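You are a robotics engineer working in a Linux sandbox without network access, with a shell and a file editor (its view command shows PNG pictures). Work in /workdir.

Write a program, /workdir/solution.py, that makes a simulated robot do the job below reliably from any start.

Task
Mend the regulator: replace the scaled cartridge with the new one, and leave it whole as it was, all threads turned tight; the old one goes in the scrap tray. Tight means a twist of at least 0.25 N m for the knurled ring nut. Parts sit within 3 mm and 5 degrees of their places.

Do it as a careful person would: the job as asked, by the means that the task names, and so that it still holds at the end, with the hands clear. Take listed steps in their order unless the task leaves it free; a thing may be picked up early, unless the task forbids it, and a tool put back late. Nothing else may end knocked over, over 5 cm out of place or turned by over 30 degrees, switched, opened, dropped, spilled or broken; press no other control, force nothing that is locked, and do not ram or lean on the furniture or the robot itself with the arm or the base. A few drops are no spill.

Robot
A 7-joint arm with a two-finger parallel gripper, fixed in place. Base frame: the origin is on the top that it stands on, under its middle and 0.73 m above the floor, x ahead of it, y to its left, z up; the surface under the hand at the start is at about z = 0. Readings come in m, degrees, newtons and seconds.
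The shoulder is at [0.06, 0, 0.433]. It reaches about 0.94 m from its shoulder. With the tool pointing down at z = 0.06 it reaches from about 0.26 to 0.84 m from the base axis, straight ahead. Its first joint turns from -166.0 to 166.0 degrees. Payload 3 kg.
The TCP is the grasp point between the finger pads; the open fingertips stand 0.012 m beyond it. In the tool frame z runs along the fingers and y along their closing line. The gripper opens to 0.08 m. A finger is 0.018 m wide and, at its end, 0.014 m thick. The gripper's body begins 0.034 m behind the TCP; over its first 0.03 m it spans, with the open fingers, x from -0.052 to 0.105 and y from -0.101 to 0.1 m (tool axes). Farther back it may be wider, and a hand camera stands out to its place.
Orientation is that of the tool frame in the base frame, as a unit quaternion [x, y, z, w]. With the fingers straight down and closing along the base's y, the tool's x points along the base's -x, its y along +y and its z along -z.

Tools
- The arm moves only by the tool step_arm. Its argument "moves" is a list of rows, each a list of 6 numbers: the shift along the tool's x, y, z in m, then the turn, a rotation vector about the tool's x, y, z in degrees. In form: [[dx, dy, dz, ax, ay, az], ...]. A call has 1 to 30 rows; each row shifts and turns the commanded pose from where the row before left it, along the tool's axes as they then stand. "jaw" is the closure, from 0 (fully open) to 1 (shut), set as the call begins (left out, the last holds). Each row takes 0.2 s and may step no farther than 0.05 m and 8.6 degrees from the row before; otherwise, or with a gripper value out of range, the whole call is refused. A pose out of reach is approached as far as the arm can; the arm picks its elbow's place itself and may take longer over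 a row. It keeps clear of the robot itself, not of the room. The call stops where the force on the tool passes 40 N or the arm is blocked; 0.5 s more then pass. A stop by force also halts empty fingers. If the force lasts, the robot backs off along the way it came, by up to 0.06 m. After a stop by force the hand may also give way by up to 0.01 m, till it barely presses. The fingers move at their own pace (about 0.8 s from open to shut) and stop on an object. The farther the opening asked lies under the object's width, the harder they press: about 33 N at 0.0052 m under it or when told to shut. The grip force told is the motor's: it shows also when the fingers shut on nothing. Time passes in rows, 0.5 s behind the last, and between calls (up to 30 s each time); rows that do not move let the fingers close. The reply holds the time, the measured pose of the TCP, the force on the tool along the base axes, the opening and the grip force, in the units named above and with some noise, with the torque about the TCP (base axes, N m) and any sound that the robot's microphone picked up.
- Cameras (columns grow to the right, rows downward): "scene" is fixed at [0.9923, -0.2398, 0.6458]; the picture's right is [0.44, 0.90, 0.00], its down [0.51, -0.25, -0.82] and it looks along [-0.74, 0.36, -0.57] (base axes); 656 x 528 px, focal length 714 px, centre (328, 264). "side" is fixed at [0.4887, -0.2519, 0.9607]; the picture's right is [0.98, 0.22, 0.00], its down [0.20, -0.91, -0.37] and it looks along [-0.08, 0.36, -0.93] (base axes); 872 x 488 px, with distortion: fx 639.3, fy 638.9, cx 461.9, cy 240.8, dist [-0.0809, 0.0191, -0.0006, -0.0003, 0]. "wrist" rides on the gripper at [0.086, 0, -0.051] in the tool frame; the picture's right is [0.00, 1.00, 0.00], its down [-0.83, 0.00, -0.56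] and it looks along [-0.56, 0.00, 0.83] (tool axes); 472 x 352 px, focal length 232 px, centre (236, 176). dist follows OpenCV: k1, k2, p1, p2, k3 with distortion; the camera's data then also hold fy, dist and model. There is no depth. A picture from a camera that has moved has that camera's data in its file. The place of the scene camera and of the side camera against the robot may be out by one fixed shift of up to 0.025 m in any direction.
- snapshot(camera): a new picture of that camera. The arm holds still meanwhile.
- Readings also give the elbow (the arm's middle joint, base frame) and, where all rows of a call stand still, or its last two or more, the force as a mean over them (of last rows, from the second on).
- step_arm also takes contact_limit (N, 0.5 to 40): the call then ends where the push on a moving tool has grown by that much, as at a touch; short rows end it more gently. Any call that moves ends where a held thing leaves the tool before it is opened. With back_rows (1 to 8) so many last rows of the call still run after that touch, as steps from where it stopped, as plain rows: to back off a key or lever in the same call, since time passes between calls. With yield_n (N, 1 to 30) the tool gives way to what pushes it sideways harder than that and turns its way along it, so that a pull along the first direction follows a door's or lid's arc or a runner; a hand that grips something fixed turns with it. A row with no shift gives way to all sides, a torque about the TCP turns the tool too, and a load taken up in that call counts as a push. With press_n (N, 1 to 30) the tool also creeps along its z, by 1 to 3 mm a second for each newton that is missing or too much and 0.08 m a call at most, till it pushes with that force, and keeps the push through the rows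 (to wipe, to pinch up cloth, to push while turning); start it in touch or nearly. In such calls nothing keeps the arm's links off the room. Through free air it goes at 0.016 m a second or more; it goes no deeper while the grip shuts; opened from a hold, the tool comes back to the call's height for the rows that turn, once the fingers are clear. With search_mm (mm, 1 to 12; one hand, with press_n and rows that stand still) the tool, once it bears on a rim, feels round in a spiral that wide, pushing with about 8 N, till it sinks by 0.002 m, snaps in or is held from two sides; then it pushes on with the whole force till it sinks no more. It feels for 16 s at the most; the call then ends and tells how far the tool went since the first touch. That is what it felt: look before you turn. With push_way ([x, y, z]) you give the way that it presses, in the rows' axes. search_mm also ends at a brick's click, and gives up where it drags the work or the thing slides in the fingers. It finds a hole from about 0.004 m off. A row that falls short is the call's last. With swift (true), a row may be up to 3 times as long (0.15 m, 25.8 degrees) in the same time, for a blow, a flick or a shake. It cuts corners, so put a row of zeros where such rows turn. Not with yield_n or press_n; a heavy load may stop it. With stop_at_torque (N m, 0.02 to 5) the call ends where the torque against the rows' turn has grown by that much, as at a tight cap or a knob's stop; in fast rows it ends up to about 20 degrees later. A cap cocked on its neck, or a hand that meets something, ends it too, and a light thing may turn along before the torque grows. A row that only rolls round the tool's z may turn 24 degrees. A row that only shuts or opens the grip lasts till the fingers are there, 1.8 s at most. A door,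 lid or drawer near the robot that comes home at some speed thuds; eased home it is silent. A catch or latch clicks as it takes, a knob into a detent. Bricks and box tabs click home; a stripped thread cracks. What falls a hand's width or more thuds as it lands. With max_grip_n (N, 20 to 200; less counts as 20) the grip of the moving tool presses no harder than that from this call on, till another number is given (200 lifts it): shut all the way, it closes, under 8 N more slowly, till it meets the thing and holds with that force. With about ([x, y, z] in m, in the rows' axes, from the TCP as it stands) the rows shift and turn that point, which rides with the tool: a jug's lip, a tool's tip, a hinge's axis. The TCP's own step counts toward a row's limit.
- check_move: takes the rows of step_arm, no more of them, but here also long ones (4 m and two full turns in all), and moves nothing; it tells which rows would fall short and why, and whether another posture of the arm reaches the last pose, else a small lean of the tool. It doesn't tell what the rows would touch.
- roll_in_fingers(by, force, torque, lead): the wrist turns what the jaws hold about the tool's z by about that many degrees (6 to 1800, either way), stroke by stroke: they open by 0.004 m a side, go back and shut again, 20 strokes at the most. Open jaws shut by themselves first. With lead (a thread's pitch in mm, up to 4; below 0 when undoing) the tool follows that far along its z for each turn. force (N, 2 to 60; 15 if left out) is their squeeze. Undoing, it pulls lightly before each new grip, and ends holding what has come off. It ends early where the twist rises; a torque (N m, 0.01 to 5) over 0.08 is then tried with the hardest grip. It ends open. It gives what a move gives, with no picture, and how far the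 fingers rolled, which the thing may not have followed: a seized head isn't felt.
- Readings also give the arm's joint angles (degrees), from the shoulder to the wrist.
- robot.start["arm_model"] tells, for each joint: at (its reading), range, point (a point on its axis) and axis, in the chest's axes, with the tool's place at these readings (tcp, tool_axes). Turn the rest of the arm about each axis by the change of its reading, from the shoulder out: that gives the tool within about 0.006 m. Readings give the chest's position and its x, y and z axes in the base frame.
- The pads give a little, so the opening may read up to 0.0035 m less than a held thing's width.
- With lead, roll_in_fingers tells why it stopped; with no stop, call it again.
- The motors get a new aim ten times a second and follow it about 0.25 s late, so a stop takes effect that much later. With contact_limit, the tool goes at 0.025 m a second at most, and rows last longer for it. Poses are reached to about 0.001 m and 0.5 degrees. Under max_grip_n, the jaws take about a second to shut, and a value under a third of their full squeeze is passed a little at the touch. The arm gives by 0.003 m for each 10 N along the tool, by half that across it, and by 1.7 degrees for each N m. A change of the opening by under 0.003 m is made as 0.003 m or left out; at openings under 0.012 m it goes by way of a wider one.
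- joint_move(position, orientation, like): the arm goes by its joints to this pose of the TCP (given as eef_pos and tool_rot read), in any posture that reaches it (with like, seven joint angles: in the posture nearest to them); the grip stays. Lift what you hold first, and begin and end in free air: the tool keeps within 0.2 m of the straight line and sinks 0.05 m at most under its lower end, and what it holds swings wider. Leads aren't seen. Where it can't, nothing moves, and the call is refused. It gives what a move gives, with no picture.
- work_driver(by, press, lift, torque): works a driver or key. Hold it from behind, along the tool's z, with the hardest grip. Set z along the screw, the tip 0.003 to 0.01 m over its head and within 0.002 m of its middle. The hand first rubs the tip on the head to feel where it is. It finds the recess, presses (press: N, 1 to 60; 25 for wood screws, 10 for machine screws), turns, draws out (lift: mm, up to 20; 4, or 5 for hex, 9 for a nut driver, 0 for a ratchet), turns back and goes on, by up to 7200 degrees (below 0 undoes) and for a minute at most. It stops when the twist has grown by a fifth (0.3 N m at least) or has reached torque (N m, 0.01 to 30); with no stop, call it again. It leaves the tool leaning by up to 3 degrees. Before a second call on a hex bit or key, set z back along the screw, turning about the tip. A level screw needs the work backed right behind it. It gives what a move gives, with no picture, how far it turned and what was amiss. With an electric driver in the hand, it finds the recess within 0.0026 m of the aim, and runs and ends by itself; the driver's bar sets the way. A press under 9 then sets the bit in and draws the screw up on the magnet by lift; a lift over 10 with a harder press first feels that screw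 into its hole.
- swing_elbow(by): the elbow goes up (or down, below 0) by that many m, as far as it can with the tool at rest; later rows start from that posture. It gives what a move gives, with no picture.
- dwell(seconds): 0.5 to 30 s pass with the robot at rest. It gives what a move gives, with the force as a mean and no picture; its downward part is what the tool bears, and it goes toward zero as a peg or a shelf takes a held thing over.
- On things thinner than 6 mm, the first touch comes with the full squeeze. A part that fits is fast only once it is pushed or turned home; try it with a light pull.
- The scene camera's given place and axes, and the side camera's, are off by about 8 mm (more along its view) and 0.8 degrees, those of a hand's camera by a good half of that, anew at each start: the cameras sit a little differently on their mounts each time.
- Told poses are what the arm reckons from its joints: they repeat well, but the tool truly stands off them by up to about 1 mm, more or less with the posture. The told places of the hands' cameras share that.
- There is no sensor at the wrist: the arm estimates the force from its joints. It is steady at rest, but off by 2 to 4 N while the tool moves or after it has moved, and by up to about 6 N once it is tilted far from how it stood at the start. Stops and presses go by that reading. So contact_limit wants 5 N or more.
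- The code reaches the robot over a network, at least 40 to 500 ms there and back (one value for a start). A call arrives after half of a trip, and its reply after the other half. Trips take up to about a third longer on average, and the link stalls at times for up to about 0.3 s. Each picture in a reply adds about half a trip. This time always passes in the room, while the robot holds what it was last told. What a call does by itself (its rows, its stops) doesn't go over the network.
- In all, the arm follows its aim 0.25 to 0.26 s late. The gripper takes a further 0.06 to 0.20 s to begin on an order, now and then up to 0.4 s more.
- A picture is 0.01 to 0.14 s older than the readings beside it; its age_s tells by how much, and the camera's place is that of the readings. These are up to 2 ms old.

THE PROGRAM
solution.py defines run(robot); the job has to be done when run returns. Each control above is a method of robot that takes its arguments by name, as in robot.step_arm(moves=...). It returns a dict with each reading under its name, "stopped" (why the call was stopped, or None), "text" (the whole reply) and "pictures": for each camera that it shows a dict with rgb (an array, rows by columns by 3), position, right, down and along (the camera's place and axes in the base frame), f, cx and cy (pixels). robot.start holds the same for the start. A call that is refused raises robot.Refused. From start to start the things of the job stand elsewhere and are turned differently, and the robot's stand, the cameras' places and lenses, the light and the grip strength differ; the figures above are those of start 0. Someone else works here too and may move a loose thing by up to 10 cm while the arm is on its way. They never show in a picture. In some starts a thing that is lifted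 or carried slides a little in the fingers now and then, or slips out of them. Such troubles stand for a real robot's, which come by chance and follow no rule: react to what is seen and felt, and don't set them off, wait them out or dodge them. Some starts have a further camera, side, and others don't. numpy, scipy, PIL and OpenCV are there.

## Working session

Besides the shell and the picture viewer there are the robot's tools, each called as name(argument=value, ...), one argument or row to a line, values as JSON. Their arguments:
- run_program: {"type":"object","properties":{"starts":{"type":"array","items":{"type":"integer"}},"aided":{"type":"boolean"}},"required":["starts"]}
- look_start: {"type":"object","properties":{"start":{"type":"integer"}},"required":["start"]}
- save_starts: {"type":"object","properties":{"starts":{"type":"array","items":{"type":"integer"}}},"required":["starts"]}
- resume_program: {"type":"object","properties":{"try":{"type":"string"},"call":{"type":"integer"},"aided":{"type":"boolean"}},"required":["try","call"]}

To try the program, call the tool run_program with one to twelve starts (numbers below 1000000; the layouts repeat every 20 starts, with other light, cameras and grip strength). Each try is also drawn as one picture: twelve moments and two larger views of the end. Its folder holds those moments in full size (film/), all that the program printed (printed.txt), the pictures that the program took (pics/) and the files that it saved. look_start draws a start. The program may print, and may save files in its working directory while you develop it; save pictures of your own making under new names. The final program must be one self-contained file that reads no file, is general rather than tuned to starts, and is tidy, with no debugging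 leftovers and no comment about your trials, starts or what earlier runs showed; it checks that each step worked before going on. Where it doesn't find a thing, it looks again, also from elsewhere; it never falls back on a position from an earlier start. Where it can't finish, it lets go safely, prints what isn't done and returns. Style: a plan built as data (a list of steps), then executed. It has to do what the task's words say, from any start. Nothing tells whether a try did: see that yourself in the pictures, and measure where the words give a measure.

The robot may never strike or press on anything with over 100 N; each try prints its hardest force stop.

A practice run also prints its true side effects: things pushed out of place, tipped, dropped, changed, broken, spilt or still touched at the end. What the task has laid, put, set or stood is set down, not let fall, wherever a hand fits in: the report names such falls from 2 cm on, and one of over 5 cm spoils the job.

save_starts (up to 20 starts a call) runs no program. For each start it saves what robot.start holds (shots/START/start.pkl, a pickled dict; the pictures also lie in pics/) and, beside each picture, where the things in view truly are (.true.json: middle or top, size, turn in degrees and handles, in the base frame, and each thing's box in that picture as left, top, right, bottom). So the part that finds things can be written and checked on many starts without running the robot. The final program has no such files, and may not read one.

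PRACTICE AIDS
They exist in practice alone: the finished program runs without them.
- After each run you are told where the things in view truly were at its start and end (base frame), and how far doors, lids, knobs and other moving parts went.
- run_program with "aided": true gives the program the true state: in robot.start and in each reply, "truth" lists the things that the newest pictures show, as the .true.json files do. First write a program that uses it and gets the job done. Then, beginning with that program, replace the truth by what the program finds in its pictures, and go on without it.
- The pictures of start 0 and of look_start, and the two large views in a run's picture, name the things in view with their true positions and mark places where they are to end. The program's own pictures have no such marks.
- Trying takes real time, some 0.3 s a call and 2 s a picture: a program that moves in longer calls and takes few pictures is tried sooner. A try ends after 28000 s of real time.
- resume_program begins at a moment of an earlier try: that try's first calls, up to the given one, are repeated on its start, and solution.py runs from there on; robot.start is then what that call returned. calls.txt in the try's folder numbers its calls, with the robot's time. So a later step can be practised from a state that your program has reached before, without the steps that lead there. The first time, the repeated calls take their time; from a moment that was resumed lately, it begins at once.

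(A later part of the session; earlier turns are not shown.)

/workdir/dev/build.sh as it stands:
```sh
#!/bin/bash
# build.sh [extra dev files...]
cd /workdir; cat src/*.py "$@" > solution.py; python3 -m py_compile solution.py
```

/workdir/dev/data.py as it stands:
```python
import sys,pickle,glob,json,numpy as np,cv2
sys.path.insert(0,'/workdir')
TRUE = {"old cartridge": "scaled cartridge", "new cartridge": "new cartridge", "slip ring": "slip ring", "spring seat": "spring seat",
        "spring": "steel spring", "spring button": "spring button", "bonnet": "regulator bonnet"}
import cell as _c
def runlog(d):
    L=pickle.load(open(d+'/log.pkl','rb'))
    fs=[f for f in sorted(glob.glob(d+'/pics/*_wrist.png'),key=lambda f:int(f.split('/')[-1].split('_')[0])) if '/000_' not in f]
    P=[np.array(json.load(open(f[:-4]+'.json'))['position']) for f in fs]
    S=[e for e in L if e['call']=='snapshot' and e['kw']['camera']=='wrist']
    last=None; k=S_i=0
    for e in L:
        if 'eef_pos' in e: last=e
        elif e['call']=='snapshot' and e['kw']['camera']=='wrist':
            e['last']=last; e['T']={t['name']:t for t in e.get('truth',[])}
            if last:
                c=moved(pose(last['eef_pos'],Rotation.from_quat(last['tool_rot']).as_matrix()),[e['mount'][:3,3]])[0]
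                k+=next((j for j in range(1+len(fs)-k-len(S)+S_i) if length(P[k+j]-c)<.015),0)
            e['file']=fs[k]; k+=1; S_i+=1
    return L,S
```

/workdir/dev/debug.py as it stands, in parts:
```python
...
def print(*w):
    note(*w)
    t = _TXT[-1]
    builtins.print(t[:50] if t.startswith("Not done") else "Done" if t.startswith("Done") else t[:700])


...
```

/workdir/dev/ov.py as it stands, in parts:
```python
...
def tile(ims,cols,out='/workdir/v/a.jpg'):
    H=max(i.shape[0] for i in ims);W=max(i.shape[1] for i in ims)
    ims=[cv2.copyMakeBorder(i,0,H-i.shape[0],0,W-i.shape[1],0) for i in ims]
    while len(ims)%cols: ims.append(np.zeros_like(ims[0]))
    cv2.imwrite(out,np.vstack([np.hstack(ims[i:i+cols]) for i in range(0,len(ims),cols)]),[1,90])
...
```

run_program(
  starts=[224,225,226,227,228,229,230,231,232,233,234,235],
  aided=true,
)

```text
start 224: the program ran to its end; ended at 711 s after 369 calls; force stops 0; side effects: none; picture: runs/061_start224/film.png
truly, at the start (base frame, m): new cartridge middle [0.592, -0.182, 0.039], turned -180.0 degrees; regulator bonnet middle [0.392, -0.173, 0.124], turned -45.0 degrees; knurled ring nut middle [0.392, -0.173, 0.08], turned -45.0 degrees; scrap top [0.284, 0.075, 0.004], turned -63.0 degrees; regulator leaflet middle [0.403, 0.271, 0.133], turned -39.0 degrees; scrap tray middle [0.284, 0.075, 0.015], turned -63.0 degrees
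truly, at the end (base frame, m): new cartridge middle [0.393, -0.173, 0.074], turned 134.0 degrees; regulator bonnet middle [0.393, -0.173, 0.124], turned -45.0 degrees; knurled ring nut middle [0.392, -0.173, 0.08], turned 59.0 degrees; scaled cartridge middle [0.284, 0.077, 0.043], turned -45.0 degrees; scrap top [0.284, 0.075, 0.004], turned -63.0 degrees; regulator leaflet middle [0.403, 0.271, 0.133], turned -39.0 degrees; scrap tray middle [0.284, 0.075, 0.015], turned -63.0 degrees
   163 ('old cartridge', 'tray') something has been moved
    182 found bench spring button [0.93 1.92 1.  ] [306, -258, -1] tilt 0 off (1.9, 0)
Done
   twists 0.09@-1 0.67@-22 0.66@-43 searches 0

start 225: the program ran to its end; ended at 694 s after 362 calls; force stops 0; side effects: none; picture: runs/061_start225/film.png
truly, at the start (base frame, m): new cartridge middle [0.346, 0.082, 0.039], turned 27.0 degrees; regulator bonnet middle [0.205, 0.25, 0.124], turned -90.0 degrees; knurled ring nut middle [0.205, 0.25, 0.08], turned -90.0 degrees; scrap top [0.265, 0.519, 0.004], turned -65.0 degrees
truly, at the end (base frame, m): new cartridge middle [0.205, 0.25, 0.074], turned 27.0 degrees; regulator bonnet middle [0.206, 0.25, 0.124], turned -91.0 degrees; knurled ring nut middle [0.205, 0.25, 0.08], turned -17.0 degrees; scaled cartridge middle [0.265, 0.521, 0.043], turned -90.0 degrees; scrap top [0.265, 0.519, 0.004], turned -65.0 degrees
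Done
   twists 0.13@-1 0.58@-22 0.63@-43 searches 0

start 226: the program ran to its end; ended at 801 s after 370 calls; force stops 0; side effects: none; picture: runs/061_start226/film.png
truly, at the start (base frame, m): new cartridge middle [0.344, 0.482, 0.039], turned -136.0 degrees; regulator bonnet middle [0.244, 0.463, 0.124], turned 45.0 degrees; knurled ring nut middle [0.244, 0.463, 0.08], turned 45.0 degrees; scrap top [0.036, 0.332, 0.004], turned 69.0 degrees; scrap tray middle [0.036, 0.332, 0.015], turned 69.0 degrees; regulator leaflet middle [-0.185, 0.475, 0.133], turned 50.0 degrees
truly, at the end (base frame, m): new cartridge middle [0.244, 0.463, 0.074], turned -84.0 degrees; regulator bonnet middle [0.243, 0.463, 0.124], turned 45.0 degrees; knurled ring nut middle [0.244, 0.463, 0.08], turned 142.0 degrees; scaled cartridge middle [0.041, 0.346, 0.043], turned 45.0 degrees; scrap top [0.036, 0.332, 0.004], turned 69.0 degrees; scrap tray middle [0.036, 0.332, 0.015], turned 69.0 degrees; regulator leaflet middle [-0.185, 0.475, 0.133], turned 50.0 degrees
   107 ('spring button', 'bench') the part slipped out of the fingers
    126 found bench spring button [0.96 2.54 1.  ] [147, 546, 0] tilt 0 off (1.6, 0)
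Done
   twists 0.10@-1 0.44@-22 1.15@-43 searches 1

start 227: the program ran to its end; ended at 764 s after 345 calls; force stops 0; side effects: none; picture: runs/061_start227/film.png
truly, at the start (base frame, m): new cartridge middle [0.568, 0.224, 0.039], turned -115.0 degrees; regulator bonnet middle [0.5, 0.055, 0.124], turned 0.0 degrees; knurled ring nut middle [0.5, 0.055, 0.08], turned 0.0 degrees; scrap top [0.331, 0.199, 0.004], turned -6.0 degrees; scrap tray middle [0.331, 0.199, 0.015], turned -6.0 degrees
truly, at the end (base frame, m): new cartridge middle [0.501, 0.055, 0.073], turned -115.0 degrees; regulator bonnet middle [0.5, 0.054, 0.124], turned 0.0 degrees; knurled ring nut middle [0.5, 0.055, 0.08], turned 93.0 degrees; scaled cartridge middle [0.344, 0.197, 0.043], turned 0.0 degrees; scrap top [0.331, 0.199, 0.004], turned -6.0 degrees; scrap tray middle [0.331, 0.199, 0.015], turned -6.0 degrees
Done
   twists 0.11@-1 0.91@-22 0.77@-43 searches 0

start 228: the program ran to its end; ended at 715 s after 364 calls; force stops 0; side effects: none; picture: runs/061_start228/film.png
truly, at the start (base frame, m): new cartridge middle [0.504, -0.335, 0.039], turned -171.0 degrees; regulator bonnet middle [0.357, -0.209, 0.124], turned -45.0 degrees; knurled ring nut middle [0.357, -0.209, 0.08], turned -45.0 degrees; scrap top [0.257, 0.01, 0.004], turned -37.0 degrees
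truly, at the end (base frame, m): new cartridge middle [0.357, -0.209, 0.074], turned 144.0 degrees; regulator bonnet middle [0.357, -0.209, 0.124], turned -45.0 degrees; knurled ring nut middle [0.357, -0.209, 0.08], turned 53.0 degrees; scaled cartridge middle [0.269, 0.0, 0.043], turned -45.0 degrees; scrap top [0.257, 0.01, 0.004], turned -37.0 degrees
   127 ('spring seat', 'bench') something has been moved
    147 found bench spring button [0.95 1.47 1.  ] [286, -308, 0] tilt 0 off (0.8, 0)
Done
   twists 0.37@-1 0.53@-22 0.76@-43 searches 0

start 229: the program ran to its end; ended at 722 s after 357 calls; force stops 0; side effects: none; picture: runs/061_start229/film.png
truly, at the start (base frame, m): new cartridge middle [0.532, 0.129, 0.039], turned 138.0 degrees; regulator bonnet middle [0.5, 0.205, 0.124], turned 0.0 degrees; knurled ring nut middle [0.5, 0.205, 0.08], turned 0.0 degrees; scrap top [0.363, 0.348, 0.004], turned -13.0 degrees; scrap tray middle [0.363, 0.348, 0.015], turned -13.0 degrees
truly, at the end (base frame, m): new cartridge middle [0.5, 0.204, 0.073], turned 138.0 degrees; regulator bonnet middle [0.501, 0.205, 0.124], turned 0.0 degrees; knurled ring nut middle [0.5, 0.205, 0.08], turned 104.0 degrees; scaled cartridge middle [0.361, 0.35, 0.043], turned 0.0 degrees; scrap top [0.363, 0.348, 0.004], turned -13.0 degrees; scrap tray middle [0.363, 0.348, 0.015], turned -13.0 degrees
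Done
   twists 0.03@-1 0.68@-22 0.40@-43 0.80@-64 0.73@-85 searches 0

start 230: the program ran to its end; ended at 731 s after 378 calls; force stops 0; side effects: none; picture: runs/061_start230/film.png
truly, at the start (base frame, m): new cartridge middle [0.382, 0.646, 0.039], turned 108.0 degrees; regulator bonnet middle [0.244, 0.463, 0.124], turned 45.0 degrees; knurled ring nut middle [0.244, 0.463, 0.08], turned 45.0 degrees; scrap top [0.022, 0.347, 0.004], turned 19.0 degrees; regulator leaflet middle [-0.167, 0.522, 0.133], turned 38.0 degrees; scrap tray middle [0.022, 0.347, 0.015], turned 19.0 degrees
truly, at the end (base frame, m): new cartridge middle [0.244, 0.464, 0.074], turned 152.0 degrees; regulator bonnet middle [0.243, 0.464, 0.124], turned 44.0 degrees; knurled ring nut middle [0.244, 0.463, 0.08], turned 151.0 degrees; scaled cartridge middle [0.022, 0.348, 0.043], turned 45.0 degrees; scrap top [0.022, 0.347, 0.004], turned 19.0 degrees; regulator leaflet middle [-0.167, 0.522, 0.133], turned 38.0 degrees; scrap tray middle [0.022, 0.347, 0.015], turned 19.0 degrees
   220 ('spring seat', 'regulator') the part slipped out of the fingers
    239 found bench spring seat [0.9  1.87 1.  ] [399, 448, 0] tilt 0 off (1.0, 0)
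Done
   twists -0.06@-1 0.47@-22 0.55@-43 searches 0

start 231: the program ran to its end; ended at 651 s after 348 calls; force stops 0; side effects: none; picture: runs/061_start231/film.png
truly, at the start (base frame, m): new cartridge middle [0.631, 0.105, 0.039], turned -50.0 degrees; regulator bonnet middle [0.5, 0.105, 0.124], turned 0.0 degrees; knurled ring nut middle [0.5, 0.105, 0.08], turned 0.0 degrees; scrap top [0.309, 0.212, 0.004], turned -13.0 degrees; regulator leaflet middle [0.396, 0.437, 0.133], turned 9.0 degrees; scrap tray middle [0.309, 0.212, 0.015], turned -13.0 degrees
truly, at the end (base frame, m): new cartridge middle [0.5, 0.105, 0.073], turned -50.0 degrees; regulator bonnet middle [0.5, 0.105, 0.124], turned 0.0 degrees; knurled ring nut middle [0.5, 0.105, 0.08], turned 101.0 degrees; scaled cartridge middle [0.31, 0.212, 0.043], turned 0.0 degrees; scrap top [0.309, 0.212, 0.004], turned -13.0 degrees; regulator leaflet middle [0.396, 0.437, 0.133], turned 9.0 degrees; scrap tray middle [0.309, 0.212, 0.015], turned -13.0 degrees
Done
   twists 0.16@-1 0.95@-22 1.07@-43 searches 0

start 232: the program ran to its end; ended at 712 s after 346 calls; force stops 0; side effects: none; picture: runs/061_start232/film.png
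truly, at the start (base frame, m): new cartridge middle [0.148, -0.691, 0.039], turned 108.0 degrees; regulator bonnet middle [0.055, -0.45, 0.124], turned -90.0 degrees; knurled ring nut middle [0.055, -0.45, 0.08], turned -90.0 degrees; scrap top [0.161, -0.182, 0.004], turned -73.0 degrees; burner jacket middle [-0.325, -0.143, 0.047], turned 0.0 degrees; flame spreader middle [-0.4, -0.228, 0.014], turned 0.0 degrees; outer flame tube middle [-0.487, -0.223, 0.042], turned 0.0 degrees
truly, at the end (base frame, m): new cartridge middle [0.055, -0.45, 0.074], turned 18.0 degrees; regulator bonnet middle [0.054, -0.451, 0.124], turned -90.0 degrees; knurled ring nut middle [0.055, -0.45, 0.08], turned 15.0 degrees; scaled cartridge middle [0.161, -0.183, 0.043], turned -90.0 degrees; scrap top [0.161, -0.182, 0.004], turned -73.0 degrees; burner jacket middle [-0.325, -0.143, 0.047], turned 0.0 degrees; flame spreader middle [-0.4, -0.228, 0.014], turned 0.0 degrees; outer flame tube middle [-0.487, -0.223, 0.042], turned 0.0 degrees
Done
   twists 0.25@-1 0.45@-22 0.84@-43 searches 0

start 233: the program ran to its end; ended at 756 s after 350 calls; force stops 0; side effects: none; picture: runs/061_start233/film.png
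truly, at the start (base frame, m): new cartridge middle [0.672, 0.013, 0.039], turned 160.0 degrees; regulator bonnet middle [0.5, 0.055, 0.124], turned 0.0 degrees; knurled ring nut middle [0.5, 0.055, 0.08], turned 0.0 degrees; scrap top [0.313, 0.165, 0.004], turned 24.0 degrees; burner jacket middle [0.193, -0.325, 0.047], turned 90.0 degrees
truly, at the end (base frame, m): new cartridge middle [0.5, 0.055, 0.074], turned 169.0 degrees; regulator bonnet middle [0.501, 0.056, 0.124], turned 0.0 degrees; knurled ring nut middle [0.5, 0.055, 0.08], turned 93.0 degrees; scaled cartridge middle [0.328, 0.172, 0.043], turned 0.0 degrees; scrap top [0.313, 0.165, 0.004], turned 24.0 degrees; burner jacket middle [0.193, -0.325, 0.047], turned 90.0 degrees
Done
   twists 0.12@-1 0.82@-22 0.60@-43 searches 1

start 234: the program ran to its end; ended at 697 s after 343 calls; force stops 0; side effects: none; picture: runs/061_start234/film.png
truly, at the start (base frame, m): new cartridge middle [0.265, 0.294, 0.039], turned -46.0 degrees; regulator bonnet middle [0.155, 0.4, 0.124], turned -90.0 degrees; knurled ring nut middle [0.155, 0.4, 0.08], turned -90.0 degrees; scrap top [0.158, 0.609, 0.004], turned -108.0 degrees
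truly, at the end (base frame, m): new cartridge middle [0.155, 0.4, 0.074], turned -136.0 degrees; regulator bonnet middle [0.155, 0.4, 0.124], turned -90.0 degrees; knurled ring nut middle [0.155, 0.4, 0.08], turned 12.0 degrees; scaled cartridge middle [0.158, 0.609, 0.043], turned -90.0 degrees; scrap top [0.158, 0.609, 0.004], turned -108.0 degrees
Done
   twists 0.15@-1 0.77@-22 0.67@-43 searches 0

start 235: the program ran to its end; ended at 682 s after 335 calls; force stops 0; side effects: none; picture: runs/061_start235/film.png
truly, at the start (base frame, m): new cartridge middle [0.53, -0.283, 0.039], turned -13.0 degrees; regulator bonnet middle [0.286, -0.209, 0.124], turned -45.0 degrees; knurled ring nut middle [0.286, -0.209, 0.08], turned -45.0 degrees; scrap top [0.292, -0.011, 0.004], turned -79.0 degrees; regulator leaflet middle [0.468, 0.126, 0.133], turned -44.0 degrees; scrap tray middle [0.292, -0.011, 0.015], turned -79.0 degrees
truly, at the end (base frame, m): new cartridge middle [0.286, -0.209, 0.074], turned -58.0 degrees; regulator bonnet middle [0.287, -0.209, 0.124], turned -45.0 degrees; knurled ring nut middle [0.286, -0.209, 0.08], turned 57.0 degrees; scaled cartridge middle [0.296, -0.028, 0.043], turned -45.0 degrees; scrap top [0.292, -0.011, 0.004], turned -79.0 degrees; regulator leaflet middle [0.468, 0.126, 0.133], turned -44.0 degrees; scrap tray middle [0.292, -0.011, 0.015], turned -79.0 degrees
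Done
   twists 0.21@-1 0.38@-22 0.78@-43 0.84@-64 searches 0
```

```bash
cd /workdir && dev/build.sh dev/debug.py dev/drop.py
```

```text
(no output)
```

run_program(
  starts=[242,243,244,245,246,248,249,252],
  aided=true,
)

```text
start 242: the program ran to its end; ended at 1108 s after 536 calls; force stops 0; side effects: none; picture: runs/062_start242/film.png
truly, at the start (base frame, m): new cartridge middle [0.694, 0.114, 0.039], turned -136.0 degrees; regulator bonnet middle [0.5, 0.055, 0.124], turned 0.0 degrees; knurled ring nut middle [0.5, 0.055, 0.08], turned 0.0 degrees; scrap top [0.484, 0.27, 0.004], turned -98.0 degrees; burner jacket middle [0.193, -0.325, 0.047], turned 90.0 degrees; flame spreader middle [0.278, -0.4, 0.014], turned 90.0 degrees; outer flame tube middle [0.273, -0.487, 0.042], turned 90.0 degrees
truly, at the end (base frame, m): new cartridge middle [0.5, 0.055, 0.074], turned -136.0 degrees; regulator bonnet middle [0.501, 0.055, 0.124], turned -11.0 degrees; knurled ring nut middle [0.5, 0.055, 0.08], turned 93.0 degrees; scaled cartridge middle [0.485, 0.271, 0.026], turned 95.0 degrees; scrap top [0.484, 0.27, 0.004], turned -98.0 degrees; burner jacket middle [0.193, -0.325, 0.047], turned 90.0 degrees; flame spreader middle [0.278, -0.4, 0.014], turned 90.0 degrees; outer flame tube middle [0.273, -0.487, 0.042], turned 90.0 degrees
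   102 DROP spring button 0.5
   104 ('spring button', 'bench') dropped
    123 found astray spring button [0.87 2.23 1.  ] [817, 187, 16] tilt 180 off (1.0, 0)
    160 found bench spring button [0.97 1.94 1.  ] [652, -122, 0] tilt 0 off (0.9, 0)
   223 DROP old cartridge 0.03
   225 ('old cartridge', 'tray') dropped
    239 found astray old cartridge [0.84 2.04 1.  ] [650, -100, 14] tilt 77 off (0.4, 1)
    275 found tray old cartridge [0.81 2.03 1.  ] [450, 280, 18] tilt 78 off (1.3, 0)
   286 DROP new cartridge 0.9
   288 ('new cartridge', 'regulator') dropped
    302 found astray new cartridge [0.94 1.12 1.  ] [519, 62, 76] tilt 0 off (0.6, 0)
    318 found bench spring seat [0.94 2.2  1.  ] [400, -65, 0] tilt 0 off (0.5, 0)
   363 DROP slip ring 0.9
   365 ('slip ring', 'regulator') dropped
    384 found bench slip ring [0.93 1.95 1.  ] [630, -90, 0] tilt 0 off (0.6, 0)
Done
   twists 0.14@-1 0.84@-22 0.87@-43 searches 0

start 243: the program ran to its end; ended at 1066 s after 350 calls; force stops 0; side effects: pv seat on the floor; picture: runs/062_start243/film.png
truly, at the start (base frame, m): new cartridge middle [0.536, 0.277, 0.039], turned 12.0 degrees; regulator bonnet middle [0.45, 0.105, 0.124], turned 0.0 degrees; knurled ring nut middle [0.45, 0.105, 0.08], turned 0.0 degrees; scrap top [0.363, 0.232, 0.004], turned -10.0 degrees
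truly, at the end (base frame, m): new cartridge middle [0.536, 0.277, 0.039], turned 12.0 degrees; slip ring middle [0.449, 0.105, 0.083], turned 3.0 degrees; steel spring middle [0.611, 0.205, 0.02], turned 1.0 degrees; regulator bonnet middle [0.451, -0.016, 0.037], turned 2.0 degrees; knurled ring nut middle [0.451, -0.015, 0.017], turned -179.0 degrees; scaled cartridge middle [0.449, 0.105, 0.074], turned 0.0 degrees; scrap top [0.363, 0.232, 0.004], turned -10.0 degrees; scrap tray middle [0.363, 0.232, 0.015], turned -10.0 degrees; regulator leaflet middle [0.213, 0.44, 0.133], turned 0.0 degrees
   83 DROP bonnet 0.03
   85 ('bonnet', 'bench') dropped
    99 found regulator bonnet [0.9  1.05 1.  ] [450, 106, 88] tilt 0 off (1.5, 0)
   109 ('bonnet', 'bench') the bonnet does not come away
   202 DROP spring seat 0.1
   204 ('spring seat', 'bench') dropped
   POSTURE 247 [ 34.  -1.  19. 154.  -9.  56.  -9.] [ 53.  -1.   0. 154. -10.  56.  -9.]
    258 found astray spring seat [0.51 0.64 0.42] [493, 165, 11] tilt 93
   258 ('spring seat', 'bench') the hand cannot get at the spring seat
   POSTURE 312 [ 35.  -0.  18. 153. -10.  56.  -9.] [ 53.  -1.   0. 154. -10.  56.  -9.]
Stopped: the spring seat is nowhere to be seen.
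Not done: move spring seat bench; move slip ring b
   twists searches 0

start 244: the program ran to its end; ended at 939 s after 434 calls; force stops 0; side effects: none; picture: runs/062_start244/film.png
truly, at the start (base frame, m): new cartridge middle [0.592, -0.182, 0.039], turned -180.0 degrees; regulator bonnet middle [0.392, -0.173, 0.124], turned -45.0 degrees; knurled ring nut middle [0.392, -0.173, 0.08], turned -45.0 degrees; scrap top [0.284, 0.075, 0.004], turned -63.0 degrees; regulator leaflet middle [0.403, 0.271, 0.133], turned -39.0 degrees; scrap tray middle [0.284, 0.075, 0.015], turned -63.0 degrees
truly, at the end (base frame, m): new cartridge middle [0.393, -0.173, 0.073], turned 135.0 degrees; regulator bonnet middle [0.392, -0.173, 0.124], turned -45.0 degrees; knurled ring nut middle [0.392, -0.173, 0.08], turned 57.0 degrees; scaled cartridge middle [0.265, 0.106, 0.026], turned 87.0 degrees; scrap top [0.284, 0.075, 0.004], turned -63.0 degrees; regulator leaflet middle [0.403, 0.271, 0.133], turned -39.0 degrees; scrap tray middle [0.284, 0.075, 0.015], turned -63.0 degrees
   136 DROP spring seat 0.25
   138 ('spring seat', 'bench') dropped
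    157 found bench spring seat [0.93 2.27 1.  ] [495, -12, 0] tilt 0 off (1.5, 0)
    173 found bench spring button [0.97 2.43 1.  ] [446, -44, 0] tilt 0 off (2.1, 0)
   201 DROP old cartridge 0.03
   203 ('old cartridge', 'tray') dropped
    217 found astray old cartridge [0.9 1.6 1. ] [393, -179, 72] tilt 39 off (1.6, 0)
    245 found tray old cartridge [0.8  1.49 1.  ] [301, 99, 19] tilt 77 off (1.3, 1)
   303 ('spring', 'regulator') the fingers did not get round the spring
    317 found bench spring [0.8  2.35 1.  ] [312, -360, 0] tilt 0 off (1.9, 0)
Done
   twists 0.36@-1 0.93@-22 0.93@-43 searches 0

start 245: the program ran to its end; ended at 1589 s after 567 calls; force stops 0; side effects: none; picture: runs/062_start245/film.png
truly, at the start (base frame, m): new cartridge middle [0.346, 0.082, 0.039], turned 27.0 degrees; regulator bonnet middle [0.205, 0.25, 0.124], turned -90.0 degrees; knurled ring nut middle [0.205, 0.25, 0.08], turned -90.0 degrees; scrap top [0.265, 0.519, 0.004], turned -65.0 degrees; scrap tray middle [0.265, 0.519, 0.015], turned -65.0 degrees; regulator leaflet middle [0.509, 0.41, 0.133], turned -91.0 degrees
truly, at the end (base frame, m): new cartridge middle [0.124, 0.275, 0.023], turned 105.0 degrees; slip ring middle [0.386, 0.131, 0.005], turned -117.0 degrees; spring seat middle [0.145, 0.45, 0.009], turned -46.0 degrees; steel spring middle [0.326, 0.371, 0.02], turned -90.0 degrees; spring button middle [0.299, 0.052, 0.009], turned -42.0 degrees; regulator bonnet middle [0.326, 0.272, 0.037], turned -90.0 degrees; knurled ring nut middle [0.326, 0.272, 0.017], turned 2.0 degrees; scaled cartridge middle [0.265, 0.522, 0.043], turned -91.0 degrees; scrap top [0.265, 0.519, 0.004], turned -65.0 degrees; scrap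 tray middle [0.265, 0.519, 0.015], turned -65.0 degrees
STURE 450 [ 67.  -2.  15. 152.  -7.  60.  -8.] [ 82.  -2.   0. 152.  -8.  59.  -8.]
    455 found astray new cartridge [0.86 0.94 1.  ] [157, 290, 15] tilt 77 off (0.9, 1)
   455 ('new cartridge', 'regulator') the hand cannot get at the new cartridge
   POSTURE 462 [ 67.  -2.  16. 152.  -7.  60.  -8.] [ 82.  -2.   0. 152.  -8.  59.  -8.]
    467 found astray new cartridge [0.84 1.01 1.  ] [157, 290, 15] tilt 77 off (0.9, 1)
   467 ('new cartridge', 'regulator') the hand cannot get at the new cartridge
   POSTURE 474 [ 68.  -2.  15. 152.  -7.  60.  -8.] [ 82.  -2.   0. 152.  -8.  59.  -8.]
    479 found astray new cartridge [0.84 1.01 1.  ] [157, 291, 15] tilt 78 off (1.1, 0)
   479 ('new cartridge', 'regulator') the hand cannot get at the new cartridge
   POSTURE 486 [ 67.  -2.  15. 152.  -7.  59.  -9.] [ 82.  -2.   0. 152.  -8.  59.  -8.]
    491 found astray new cartridge [0.85 1.01 1.  ] [157, 291, 15] tilt 77 off (1.0, 1)
   491 ('new cartridge', 'regulator') the hand cannot get at the new cartridge
   POSTURE 498 [ 67.  -2.  16. 152.  -7.  60.  -8.] [ 82.  -2.   0. 152.  -8.  59.  -8.]
    503 found astray new cartridge [0.85 0.94 1.  ] [157, 290, 15] tilt 77 off (1.0, 1)
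   503 ('new cartridge', 'regulator') the hand cannot get at the new cartridge
   POSTURE 510 [ 68.  -2.  15. 152.  -7.  59.  -8.] [ 82.  -2.   0. 152.  -8.  59.  -8.]
    515 found astray new cartridge [0.85 1.04 1.  ] [157, 290, 15] tilt 77 off (0.8, 1)
   515 ('new cartridge', 'regulator') the hand cannot get at the new cartridge
    527 found astray new cartridge [0.86 0.97 1.  ] [157, 290, 15] tilt 77 off (0.9, 1)
   527 ('new cartridge', 'regulator') the hand cannot get at the new cartridge
    539 found astray new cartridge [0.83 0.99 1.  ] [157, 290, 15] tilt 77 off (0.9, 1)
   539 ('new cartridge', 'regulator') the hand cannot get at the new cartridge
   POSTURE 546 [ 68.  -2.  15. 152.  -7.  60.  -8.] [ 82.  -2.   0. 152.  -8.  59.  -8.]
    551 found astray new cartridge [0.83 1.15 1.  ] [157, 290, 15] tilt 77 off (1.0, 1)
   551 ('new cartridge', 'regulator') the hand cannot get at the new cartridge
   POSTURE 558 [ 67.  -2.  16. 152.  -7.  59.  -8.] [ 82.  -2.   0. 152.  -8.  59.  -8.]
    563 found astray new cartridge [0.87 0.99 1.  ] [157, 291, 15] tilt 78 off (0.8, 0)
   563 ('new cartridge', 'regulator') the hand cannot get at the new cartridge
Stopped: the hand cannot get at the new cartridge.
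Not done: move new cartridge regulator; move slip 
   twists searches 0

start 246: the program ran to its end; ended at 1726 s after 776 calls; force stops 0; side effects: none; picture: runs/062_start246/film.png
truly, at the start (base frame, m): new cartridge middle [0.344, 0.482, 0.039], turned -136.0 degrees; regulator bonnet middle [0.244, 0.463, 0.124], turned 45.0 degrees; knurled ring nut middle [0.244, 0.463, 0.08], turned 45.0 degrees; scrap top [0.036, 0.332, 0.004], turned 69.0 degrees
truly, at the end (base frame, m): new cartridge middle [0.244, 0.463, 0.073], turned 31.0 degrees; regulator bonnet middle [0.244, 0.464, 0.124], turned 44.0 degrees; knurled ring nut middle [0.244, 0.463, 0.08], turned 142.0 degrees; scaled cartridge middle [0.031, 0.331, 0.027], turned -148.0 degrees; scrap top [0.036, 0.332, 0.004], turned 69.0 degrees
   140 DROP spring seat 0.25
   142 ('spring seat', 'bench') dropped
    161 found bench spring seat [0.91 1.73 1.  ] [260, 370, 1] tilt 0 off (0.8, 0)
   189 DROP old cartridge 0.25
   191 ('old cartridge', 'tray') dropped
    205 found astray old cartridge [0.82 2.   1.  ] [119, 451, 15] tilt 78 off (0.9, 0)
    221 found bench slip ring [0.84 1.98 0.95] [70, 457, 1] tilt 0 off (0.8, 0)
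    256 found tray old cartridge [0.89 1.9  1.  ] [53, 302, 19] tilt 77 off (0.7, 1)
   267 DROP new cartridge 0.9
   269 ('new cartridge', 'regulator') dropped
    295 found astray new cartridge [0.87 1.81 1.  ] [-98, 359, 15] tilt 76 off (1.7, 2)
   300 ('new cartridge', 'regulator') the hand did not get through: it found no way there; nothing moved
   311 ('new cartridge', 'regulator') the hand did not get through: it found no way there; nothing moved
   320 ('new cartridge', 'regulator') the hand did not get through: it found no way there; nothing moved
   330 ('new cartridge', 'regulator') the hand did not get through: it found no way there; nothing moved
   341 ('new cartridge', 'regulator') the hand did not get through: it found no way there; nothing moved
   353 ('new cartridge', 'regulator') the hand did not get through: it found no way there; nothing moved
   364 ('new cartridge', 'regulator') the hand did not get through: it found no way there; nothing moved
   376 ('new cartridge', 'regulator') the hand did not get through: it found no way there; nothing moved
    390 found astray new cartridge [0.92 2.03 1.  ] [-111, 327, 14] tilt 76 off (1.5, 2)
    419 found astray new cartridge [0.83 1.58 1.  ] [457, 426, 15] tilt 78 off (1.1, 0)
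   485 DROP spring seat 0.0
   487 ('spring seat', 'regulator') dropped
    506 found bench spring seat [0.91 1.68 1.  ] [260, 371, 1] tilt 0 off (0.6, 0)
   554 DROP spring button 0.5
   556 ('spring button', 'regulator') dropped
    575 found astray spring button [0.76 2.16 1.  ] [186, 503, 14] tilt 90 off (1.3, 0)
    612 found astray spring button [0.72 1.79 1.  ] [127, 628, 14] tilt 89 off (1.4, 1)
    649 found bench spring button [0.97 2.38 1.  ] [227, 678, 1] tilt 0 off (1.3, 0)
Done
   twists 0.19@-1 0.70@-22 1.32@-43 searches 0

start 248: the program ran to its end; ended at 1186 s after 467 calls; force stops 0; side effects: pv scaled was dropped, not set down; picture: runs/062_start248/film.png
truly, at the start (base frame, m): new cartridge middle [0.504, -0.335, 0.039], turned -171.0 degrees; regulator bonnet middle [0.357, -0.209, 0.124], turned -45.0 degrees; knurled ring nut middle [0.357, -0.209, 0.08], turned -45.0 degrees; scrap top [0.257, 0.01, 0.004], turned -37.0 degrees; regulator leaflet middle [0.471, 0.183, 0.133], turned -42.0 degrees
truly, at the end (base frame, m): new cartridge middle [0.506, -0.318, 0.039], turned -180.0 degrees; slip ring middle [0.261, -0.421, 0.005], turned -75.0 degrees; spring seat middle [0.603, -0.208, 0.009], turned -147.0 degrees; steel spring middle [0.429, -0.393, 0.02], turned -45.0 degrees; spring button middle [0.343, -0.365, 0.009], turned -45.0 degrees; regulator bonnet middle [0.272, -0.294, 0.037], turned -45.0 degrees; knurled ring nut middle [0.272, -0.294, 0.017], turned 72.0 degrees; scaled cartridge middle [0.403, -0.139, 0.023], turned -72.0 degrees; scrap top [0.257, 0.01, 0.004], turned -37.0 degrees; scrap tray middle [0.257, 0.01, 0.015], turned -37.0 degrees; regulator leaflet middle [0.471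, 0.183, 0.133], turned -42.0 degrees
   135 DROP spring seat 0.03
   137 ('spring seat', 'bench') dropped
    156 found astray spring seat [0.87 1.4  1.  ] [479, -359, 14] tilt 90 off (0.7, 0)
    193 found bench spring seat [0.89 1.95 1.  ] [602, -208, 0] tilt 0 off (0.6, 0)
    204 found bench new cartridge [0.92 1.55 1.  ] [506, -318, 0] tilt 0 off (0.7, 0)
   232 DROP old cartridge 0.25
   234 ('old cartridge', 'tray') dropped
    261 found astray old cartridge [0.83 2.2  0.99] [367, -149, 14] tilt 77 off (0.9, 1)
   261 ('old cartridge', 'tray') the hand cannot get at the old cartridge
    281 found astray old cartridge [0.84 2.34 0.97] [367, -149, 15] tilt 78 off (1.0, 0)
   281 ('old cartridge', 'tray') the hand cannot get at the old cartridge
    301 found astray old cartridge [0.79 2.26 0.97] [367, -149, 14] tilt 77 off (1.0, 1)
   301 ('old cartridge', 'tray') the hand cannot get at the old cartridge
    323 found astray old cartridge [0.81 2.34 0.98] [367, -149, 14] tilt 77 off (0.8, 1)
   323 ('old cartridge', 'tray') the hand cannot get at the old cartridge
    343 found astray old cartridge [0.83 2.31 0.98] [367, -149, 15] tilt 78 off (0.7, 0)
   343 ('old cartridge', 'tray') the hand cannot get at the old cartridge
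    363 found astray old cartridge [0.82 2.32 0.97] [367, -149, 14] tilt 77 off (0.9, 1)
   363 ('old cartridge', 'tray') the hand cannot get at the old cartridge
    383 found astray old cartridge [0.83 2.32 0.97] [367, -149, 14] tilt 77 off (1.0, 1)
   383 ('old cartridge', 'tray') the hand cannot get at the old cartridge
    405 found astray old cartridge [0.83 2.37 0.97] [367, -149, 14] tilt 77 off (0.9, 1)
   405 ('old cartridge', 'tray') the hand cannot get at the old cartridge
    425 found astray old cartridge [0.8  2.33 0.98] [367, -149, 15] tilt 78 off (0.8, 0)
   425 ('old cartridge', 'tray') the hand cannot get at the old cartridge
    445 found astray old cartridge [0.82 2.26 0.98] [367, -149, 14] tilt 77 off (0.9, 1)
   445 ('old cartridge', 'tray') the hand cannot get at the old cartridge
    465 found astray old cartridge [0.81 2.31 0.97] [367, -150, 15] tilt 77 off (1.1, 1)
   465 ('old cartridge', 'tray') the hand cannot get at the old cartridge
Stopped: the hand cannot get at the old cartridge.
Not done: move old cartridge tray; move new cartri
   twists searches 0

start 249: the program ran to its end; ended at 1220 s after 508 calls; force stops 0; side effects: none; picture: runs/062_start249/film.png
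truly, at the start (base frame, m): new cartridge middle [0.532, 0.129, 0.039], turned 138.0 degrees; regulator bonnet middle [0.5, 0.205, 0.124], turned 0.0 degrees; knurled ring nut middle [0.5, 0.205, 0.08], turned 0.0 degrees; scrap top [0.363, 0.348, 0.004], turned -13.0 degrees; scrap tray middle [0.363, 0.348, 0.015], turned -13.0 degrees
truly, at the end (base frame, m): new cartridge middle [0.5, 0.205, 0.074], turned 138.0 degrees; regulator bonnet middle [0.5, 0.204, 0.124], turned 0.0 degrees; knurled ring nut middle [0.5, 0.205, 0.08], turned 107.0 degrees; scaled cartridge middle [0.362, 0.349, 0.043], turned 0.0 degrees; scrap top [0.363, 0.348, 0.004], turned -13.0 degrees; scrap tray middle [0.363, 0.348, 0.015], turned -13.0 degrees
   119 DROP spring 0.1
   121 ('spring', 'bench') dropped
    140 found astray spring [0.62 2.29 1.  ] [784, 343, 10] tilt 88 off (3.2, 2)
   150 ('spring', 'bench') the part slipped out of the fingers
    161 found astray spring [0.69 1.91 1.  ] [826, 377, 12] tilt 88 off (1.4, 2)
    199 found astray spring [0.66 2.26 1.  ] [626, 59, 9] tilt 85 off (2.4, 5)
    236 found bench spring [0.86 2.33 1.  ] [586, -12, 0] tilt 0 off (2.0, 0)
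   247 DROP spring seat 0.5
   249 ('spring seat', 'bench') dropped
    268 found bench spring seat [0.89 2.08 1.  ] [601, 266, 0] tilt 0 off (1.9, 0)
   382 DROP spring button 0.0
   384 ('spring button', 'regulator') dropped
    403 found bench spring button [0.94 2.44 1.  ] [523, 354, 0] tilt 0 off (2.4, 0)
Done
   twists 0.06@-1 0.52@-22 0.63@-43 searches 0

start 252: the program ran to its end; ended at 1236 s after 583 calls; force stops 0; side effects: none; picture: runs/062_start252/film.png
truly, at the start (base frame, m): new cartridge middle [0.148, -0.69, 0.039], turned 108.0 degrees; regulator bonnet middle [0.055, -0.45, 0.124], turned -90.0 degrees; knurled ring nut middle [0.055, -0.45, 0.08], turned -90.0 degrees; scrap top [0.161, -0.182, 0.004], turned -73.0 degrees; regulator leaflet middle [0.383, -0.272, 0.133], turned -90.0 degrees; scrap tray middle [0.161, -0.182, 0.015], turned -73.0 degrees
truly, at the end (base frame, m): new cartridge middle [0.055, -0.45, 0.073], turned 13.0 degrees; regulator bonnet middle [0.055, -0.45, 0.124], turned -90.0 degrees; knurled ring nut middle [0.055, -0.45, 0.08], turned 13.0 degrees; scaled cartridge middle [0.162, -0.183, 0.043], turned -90.0 degrees; scrap top [0.161, -0.182, 0.004], turned -73.0 degrees; regulator leaflet middle [0.383, -0.272, 0.133], turned -90.0 degrees; scrap tray middle [0.161, -0.182, 0.015], turned -73.0 degrees
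   102 DROP spring button 0.5
   104 ('spring button', 'bench') dropped
    122 found bench spring button [0.66 2.46 1.  ] [117, -439, 1] tilt 0 off (0.3, 0)
   201 DROP new cartridge 0.97
   203 ('new cartridge', 'regulator') dropped
   POSTURE 210 [-77.  -1. -23. 155.  -1.  26. -61.] [-100.   -1.    0.  155.    0.   26.  -62.]
    217 found astray new cartridge [0.9  1.71 1.  ] [-90, -352, 15] tilt 78 off (0.5, 0)
    248 found astray new cartridge [0.88 1.63 1.  ] [226, -610, 14] tilt 77 off (0.9, 1)
   296 DROP slip ring 0.75
   298 ('slip ring', 'regulator') dropped
    316 found bench slip ring [0.85 1.69 0.81] [-14, -446, 1] tilt 0 off (1.1, 0)
   386 DROP spring 0.75
   388 ('spring', 'regulator') dropped
    404 found bench spring [0.79 2.36 1.  ] [142, -464, 1] tilt 0 off (0.3, 0)
    420 found astray spring button [0.99 2.16 0.97] [105, -420, 21] tilt 180 BAD (4.0, 180)
    459 found bench spring button [0.97 2.17 1.  ] [-104, -591, 1] tilt 0 off (0.6, 0)
Done
   twists 0.16@-1 0.48@-22 0.95@-43 searches 1
```

```bash
cd /workdir && export OMP_NUM_THREADS=1 && grep -n "DROP\|grip\|found" runs/062_start245/log.txt | sed -n 1,40p | cut -c1-150 && cat > /tmp/v.py <<'EOF'
exec(open('/workdir/dev/ov.py').read())
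ims=[]
for d,a,b in (('062_start245',443,455),('062_start248',246,261)):
    L,S=runlog('/workdir/runs/'+d)
    es=[e for e in S if a<e['n']<=b][-3:]
    print([e['n'] for e in es])
    ims+=[cv2.imread(e['file']) for e in es]
tile(ims,3)
EOF
python3 /tmp/v.py
```

```text
4:    5 found bench leaflet [0.99 1.68 0.57] [428, 312, 6] tilt 0
8:    13 found bench tray [0.63 2.59 0.99] [263, 521, 4] tilt 0
11:    24 found astray new cartridge [0.81 1.01 1.  ] [345, 82, 1] tilt 0 off (0.7, 0)
14:    81 grip new cartridge [15.  8.] 0.029  -> bench [0.045 0.411 0.004] tilt 0 cpu 1.7
19:    101 grip bonnet [60. 15.] 0.055  -> bench [0.324 0.27  0.004] tilt 0 cpu 1.4
26:    118 grip spring button [60. 15.] 0.044  -> bench [0.324 0.369 0.004] tilt 0 cpu 1.4
29:   128 DROP spring button 0.1
34:    150 found astray spring button [0.87 2.57 1.  ] [303, 351, 15] tilt 180 off (2.0, 0)
35:    150 grip spring button [-135.  -18.] 0.044  -> bench [0.402 0.061 0.03 ] tilt 100 cpu 3.1
41:    188 found astray spring button [0.75 2.44 1.  ] [394, 41, 20] tilt 180 BAD (2.9, 180)
42:    188 grip spring button [-165.  -18.] 0.044  -> bench [0.398 0.002 0.03 ] tilt 100 cpu 1.6
46:    209 found bench spring button [0.75 2.02 1.  ] [299, 52, 4] tilt 0 off (3.5, 0)
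48:    209 grip spring [60. 15.] 0.043  -> bench [0.324 0.369 0.004] tilt 0 cpu 1.7
55:    226 grip spring seat [60. 15.] 0.047  -> bench [0.145 0.43  0.004] tilt 0 cpu 1.8
60:    249 found astray spring seat [0.76 0.98 0.76] [205, 250, 83] tilt 0 off (0.9, 0)
61:    249 grip spring seat [60. 15.] 0.047  -> bench [0.145 0.45  0.004] tilt 0 cpu 4.1
63:   259 DROP spring seat 0.5
67:    280 found astray spring seat [0.93 2.24 0.95] [95, 390, 0] tilt 0 off (0.9, 0)
68:    280 grip spring seat [120.  -0.] 0.047  -> bench [0.145 0.45  0.004] tilt 0 cpu 2.1
74:    300 grip slip ring [60. 15.] 0.064  -> bench [0.384 0.129 0.004] tilt 0 cpu 1.5
81:    317 grip old cartridge [60. 15.] 0.029  -> tray [0.263 0.521 0.008] tilt 0 cpu 1.4
89:    334 grip new cartridge [165.  15.] 0.029  -> regulator [0.204 0.249 0.039] tilt 0 cpu 1.9
92:   344 DROP new cartridge 0.75
101:    381 found astray new cartridge [0.55 0.85 1.  ] [163, 300, 20] tilt 83 off (2.9, 5)
104:    397 found astray new cartridge [0.84 0.92 1.  ] [156, 295, 15] tilt 78 off (0.7, 0)
107:    413 found astray new cartridge [0.84 0.87 1.  ] [156, 295, 15] tilt 78 off (0.9, 0)
110:    429 found astray new cartridge [0.84 0.88 1.  ] [156, 295, 15] tilt 78 off (0.9, 0)
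113:    443 found astray new cartridge [0.82 0.99 1.  ] [157, 290, 14] tilt 77 off (0.9, 1)
118:    455 found astray new cartridge [0.86 0.94 1.  ] [157, 290, 15] tilt 77 off (0.9, 1)
123:    467 found astray new cartridge [0.84 1.01 1.  ] [157, 290, 15] tilt 77 off (0.9, 1)
128:    479 found astray new cartridge [0.84 1.01 1.  ] [157, 291, 15] tilt 78 off (1.1, 0)
133:    491 found astray new cartridge [0.85 1.01 1.  ] [157, 291, 15] tilt 77 off (1.0, 1)
138:    503 found astray new cartridge [0.85 0.94 1.  ] [157, 290, 15] tilt 77 off (1.0, 1)
143:    515 found astray new cartridge [0.85 1.04 1.  ] [157, 290, 15] tilt 77 off (0.8, 1)
147:    527 found astray new cartridge [0.86 0.97 1.  ] [157, 290, 15] tilt 77 off (0.9, 1)
151:    539 found astray new cartridge [0.83 0.99 1.  ] [157, 290, 15] tilt 77 off (0.9, 1)
156:    551 found astray new cartridge [0.83 1.15 1.  ] [157, 290, 15] tilt 77 off (1.0, 1)
161:    563 found astray new cartridge [0.87 0.99 1.  ] [157, 291, 15] tilt 78 off (0.8, 0)
[451, 453, 455]
[254, 258, 261]
```

View /workdir/v/a.jpg

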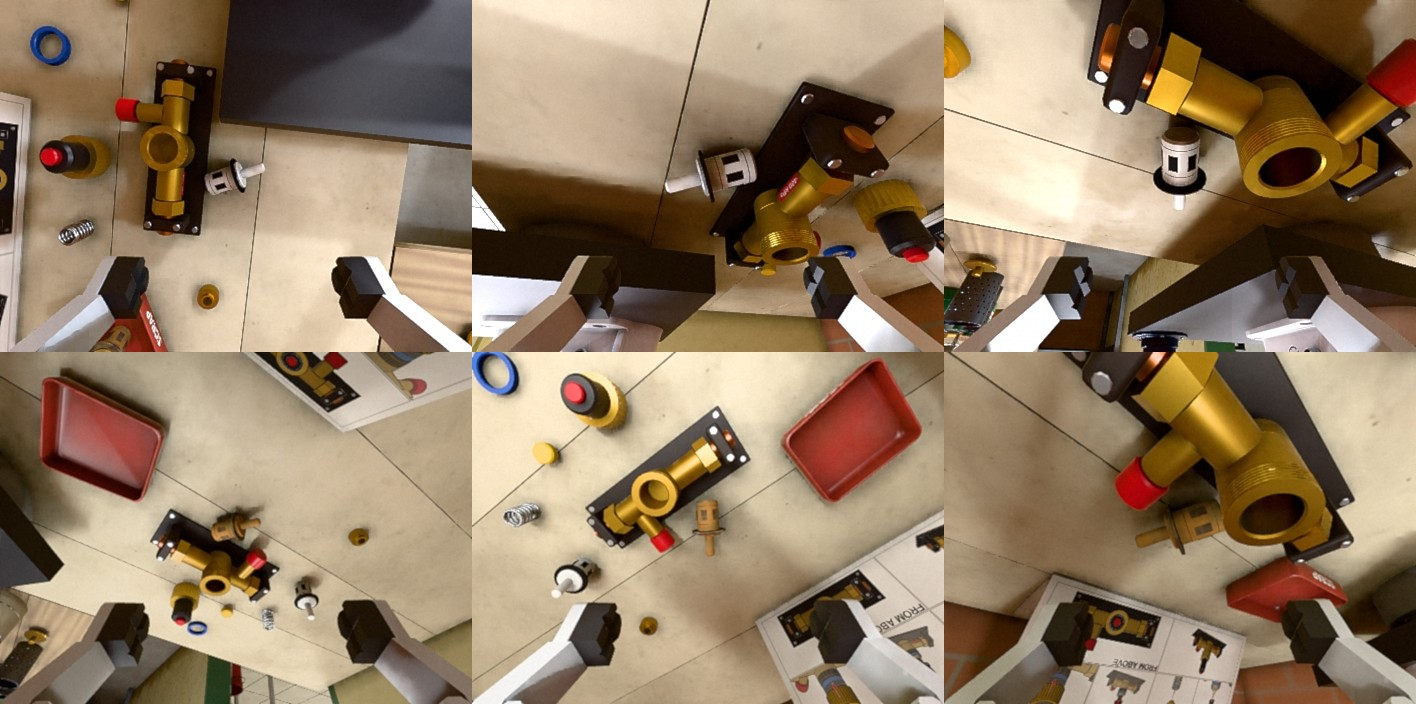

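```bash
cd /workdir && sed -n 1,13p runs/062_start245/log.txt | cut -c1-170; sed -n 53,60p runs/062_start245/log.txt | cut -c1-170; sed -n 92,117p runs/062_start245/log.txt | cut -c1-170
```

```text
      3 search 2 True regulator [0.93 1.61 1.  ] [202, 252, 6] tilt 0 cpu 2
find_regulator call 3 t 2 cpu 2 [73, -21, 1, 135, 3, 80, 6]
      5 search 1 True leaflet [0.99 1.68 0.57] [428, 312, 6] tilt 0 cpu 1
    5 found bench leaflet [0.99 1.68 0.57] [428, 312, 6] tilt 0
      13 calibrate 0.92 regulator [0.99 1.68 0.57] [204, 251, 4] tilt 0 [-0.0024 -0.0016  0.0014]
      13 search 5 True leaflet [0.8  1.51 0.4 ] [426, 310, 4] tilt 0 cpu 2
      13 search 5 True tray [0.63 2.59 0.99] [263, 521, 4] tilt 0 cpu 2
    13 found bench tray [0.63 2.59 0.99] [263, 521, 4] tilt 0
      13 search 5 True new cartridge [0.94 1.65 0.99] [343, 83, 4] tilt 0 BAD (4.4, 0) cpu 12
      24 search 8 True new cartridge [0.81 1.01 1.  ] [345, 82, 1] tilt 0 off (0.7, 0) cpu 9
    24 found astray new cartridge [0.81 1.01 1.  ] [345, 82, 1] tilt 0 off (0.7, 0)
survey call 24 t 59 cpu 31 [10, 14, 3, 160, 28, 19, -167]
unscrew call 81 t 196 cpu 1 [68, 35, 10, 129, -28, 78, -3]
      226 locate True spring [0.75 1.73 1.  ] [325, 369, 4] tilt 0 BAD (3.8, 0)
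move spring bench call 226 t 509 cpu 3 [54, 29, 1, 133, -3, 32, -3]
    226 grip spring seat [60. 15.] 0.047  -> bench [0.145 0.43  0.004] tilt 0 cpu 1.8
      229 locate True spring seat [0.78 1.15 0.77] [204, 248, 86] tilt 0 BAD (4.3, 0)
   234 ('spring seat', 'bench') the part slipped out of the fingers
      243 search 2 True spring seat [0.97 1.63 0.91] [204, 249, 100] tilt 180 BAD (1.9, 180) cpu 20
      249 search 5 True spring seat [0.76 0.98 0.76] [205, 250, 83] tilt 0 off (0.9, 0) cpu 19
    249 found astray spring seat [0.76 0.98 0.76] [205, 250, 83] tilt 0 off (0.9, 0)
   344 DROP new cartridge 0.75
   TEXT 345 heard: thud
   346 ('new cartridge', 'regulator') dropped
      355 search 2 True new cartridge [0.95 2.11 1.  ] [160, 297, 20] tilt 79 BAD (5.1, 1) cpu 6
      361 search 5 False new cartridge [ 0.19 -1.18  1.  ] [160, 297, 20] tilt 79 BAD (5.1, 1) cpu 9
      365 search 2 True new cartridge [0.92 2.12 1.  ] [160, 297, 18] tilt 77 BAD (3.7, 1) cpu 6
      371 search 5 False new cartridge [ 0.2  -1.11  1.  ] [160, 297, 18] tilt 77 BAD (3.7, 1) cpu 18
      375 search 2 True new cartridge [0.69 0.42 0.31] [174, 234, 89] tilt 134 BAD (62.7, 56) cpu 11
      381 search 5 True new cartridge [0.55 0.85 1.  ] [163, 300, 20] tilt 83 off (2.9, 5) cpu 7
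    381 found astray new cartridge [0.55 0.85 1.  ] [163, 300, 20] tilt 83 off (2.9, 5)
      391 search 2 True new cartridge [0.96 2.08 1.  ] [156, 295, 17] tilt 79 off (1.6, 1) cpu 6
      397 search 5 True new cartridge [0.84 0.92 1.  ] [156, 295, 15] tilt 78 off (0.7, 0) cpu 9
    397 found astray new cartridge [0.84 0.92 1.  ] [156, 295, 15] tilt 78 off (0.7, 0)
      407 search 2 True new cartridge [0.94 1.99 1.  ] [156, 294, 16] tilt 79 off (1.9, 1) cpu 6
      413 search 5 True new cartridge [0.84 0.87 1.  ] [156, 295, 15] tilt 78 off (0.9, 0) cpu 8
    413 found astray new cartridge [0.84 0.87 1.  ] [156, 295, 15] tilt 78 off (0.9, 0)
      423 search 2 True new cartridge [0.91 1.95 1.  ] [156, 294, 17] tilt 78 off (2.7, 0) cpu 6
      429 search 5 True new cartridge [0.84 0.88 1.  ] [156, 295, 15] tilt 78 off (0.9, 0) cpu 9
    429 found astray new cartridge [0.84 0.88 1.  ] [156, 295, 15] tilt 78 off (0.9, 0)
      439 search 2 True new cartridge [0.95 2.06 1.  ] [157, 290, 16] tilt 78 off (1.5, 0) cpu 6
      443 search 4 True new cartridge [0.82 0.99 1.  ] [157, 290, 14] tilt 77 off (0.9, 1) cpu 9
    443 found astray new cartridge [0.82 0.99 1.  ] [157, 290, 14] tilt 77 off (0.9, 1)
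   443 ('new cartridge', 'regulator') the hand cannot get at the new cartridge
   POSTURE 450 [ 67.  -2.  15. 152.  -7.  60.  -8.] [ 82.  -2.   0. 152.  -8.  59.  -8.]
      451 search 2 True new cartridge [0.94 1.95 1.  ] [157, 290, 18] tilt 78 off (2.5, 0) cpu 6
      455 search 4 True new cartridge [0.86 0.94 1.  ] [157, 290, 15] tilt 77 off (0.9, 1) cpu 9
```

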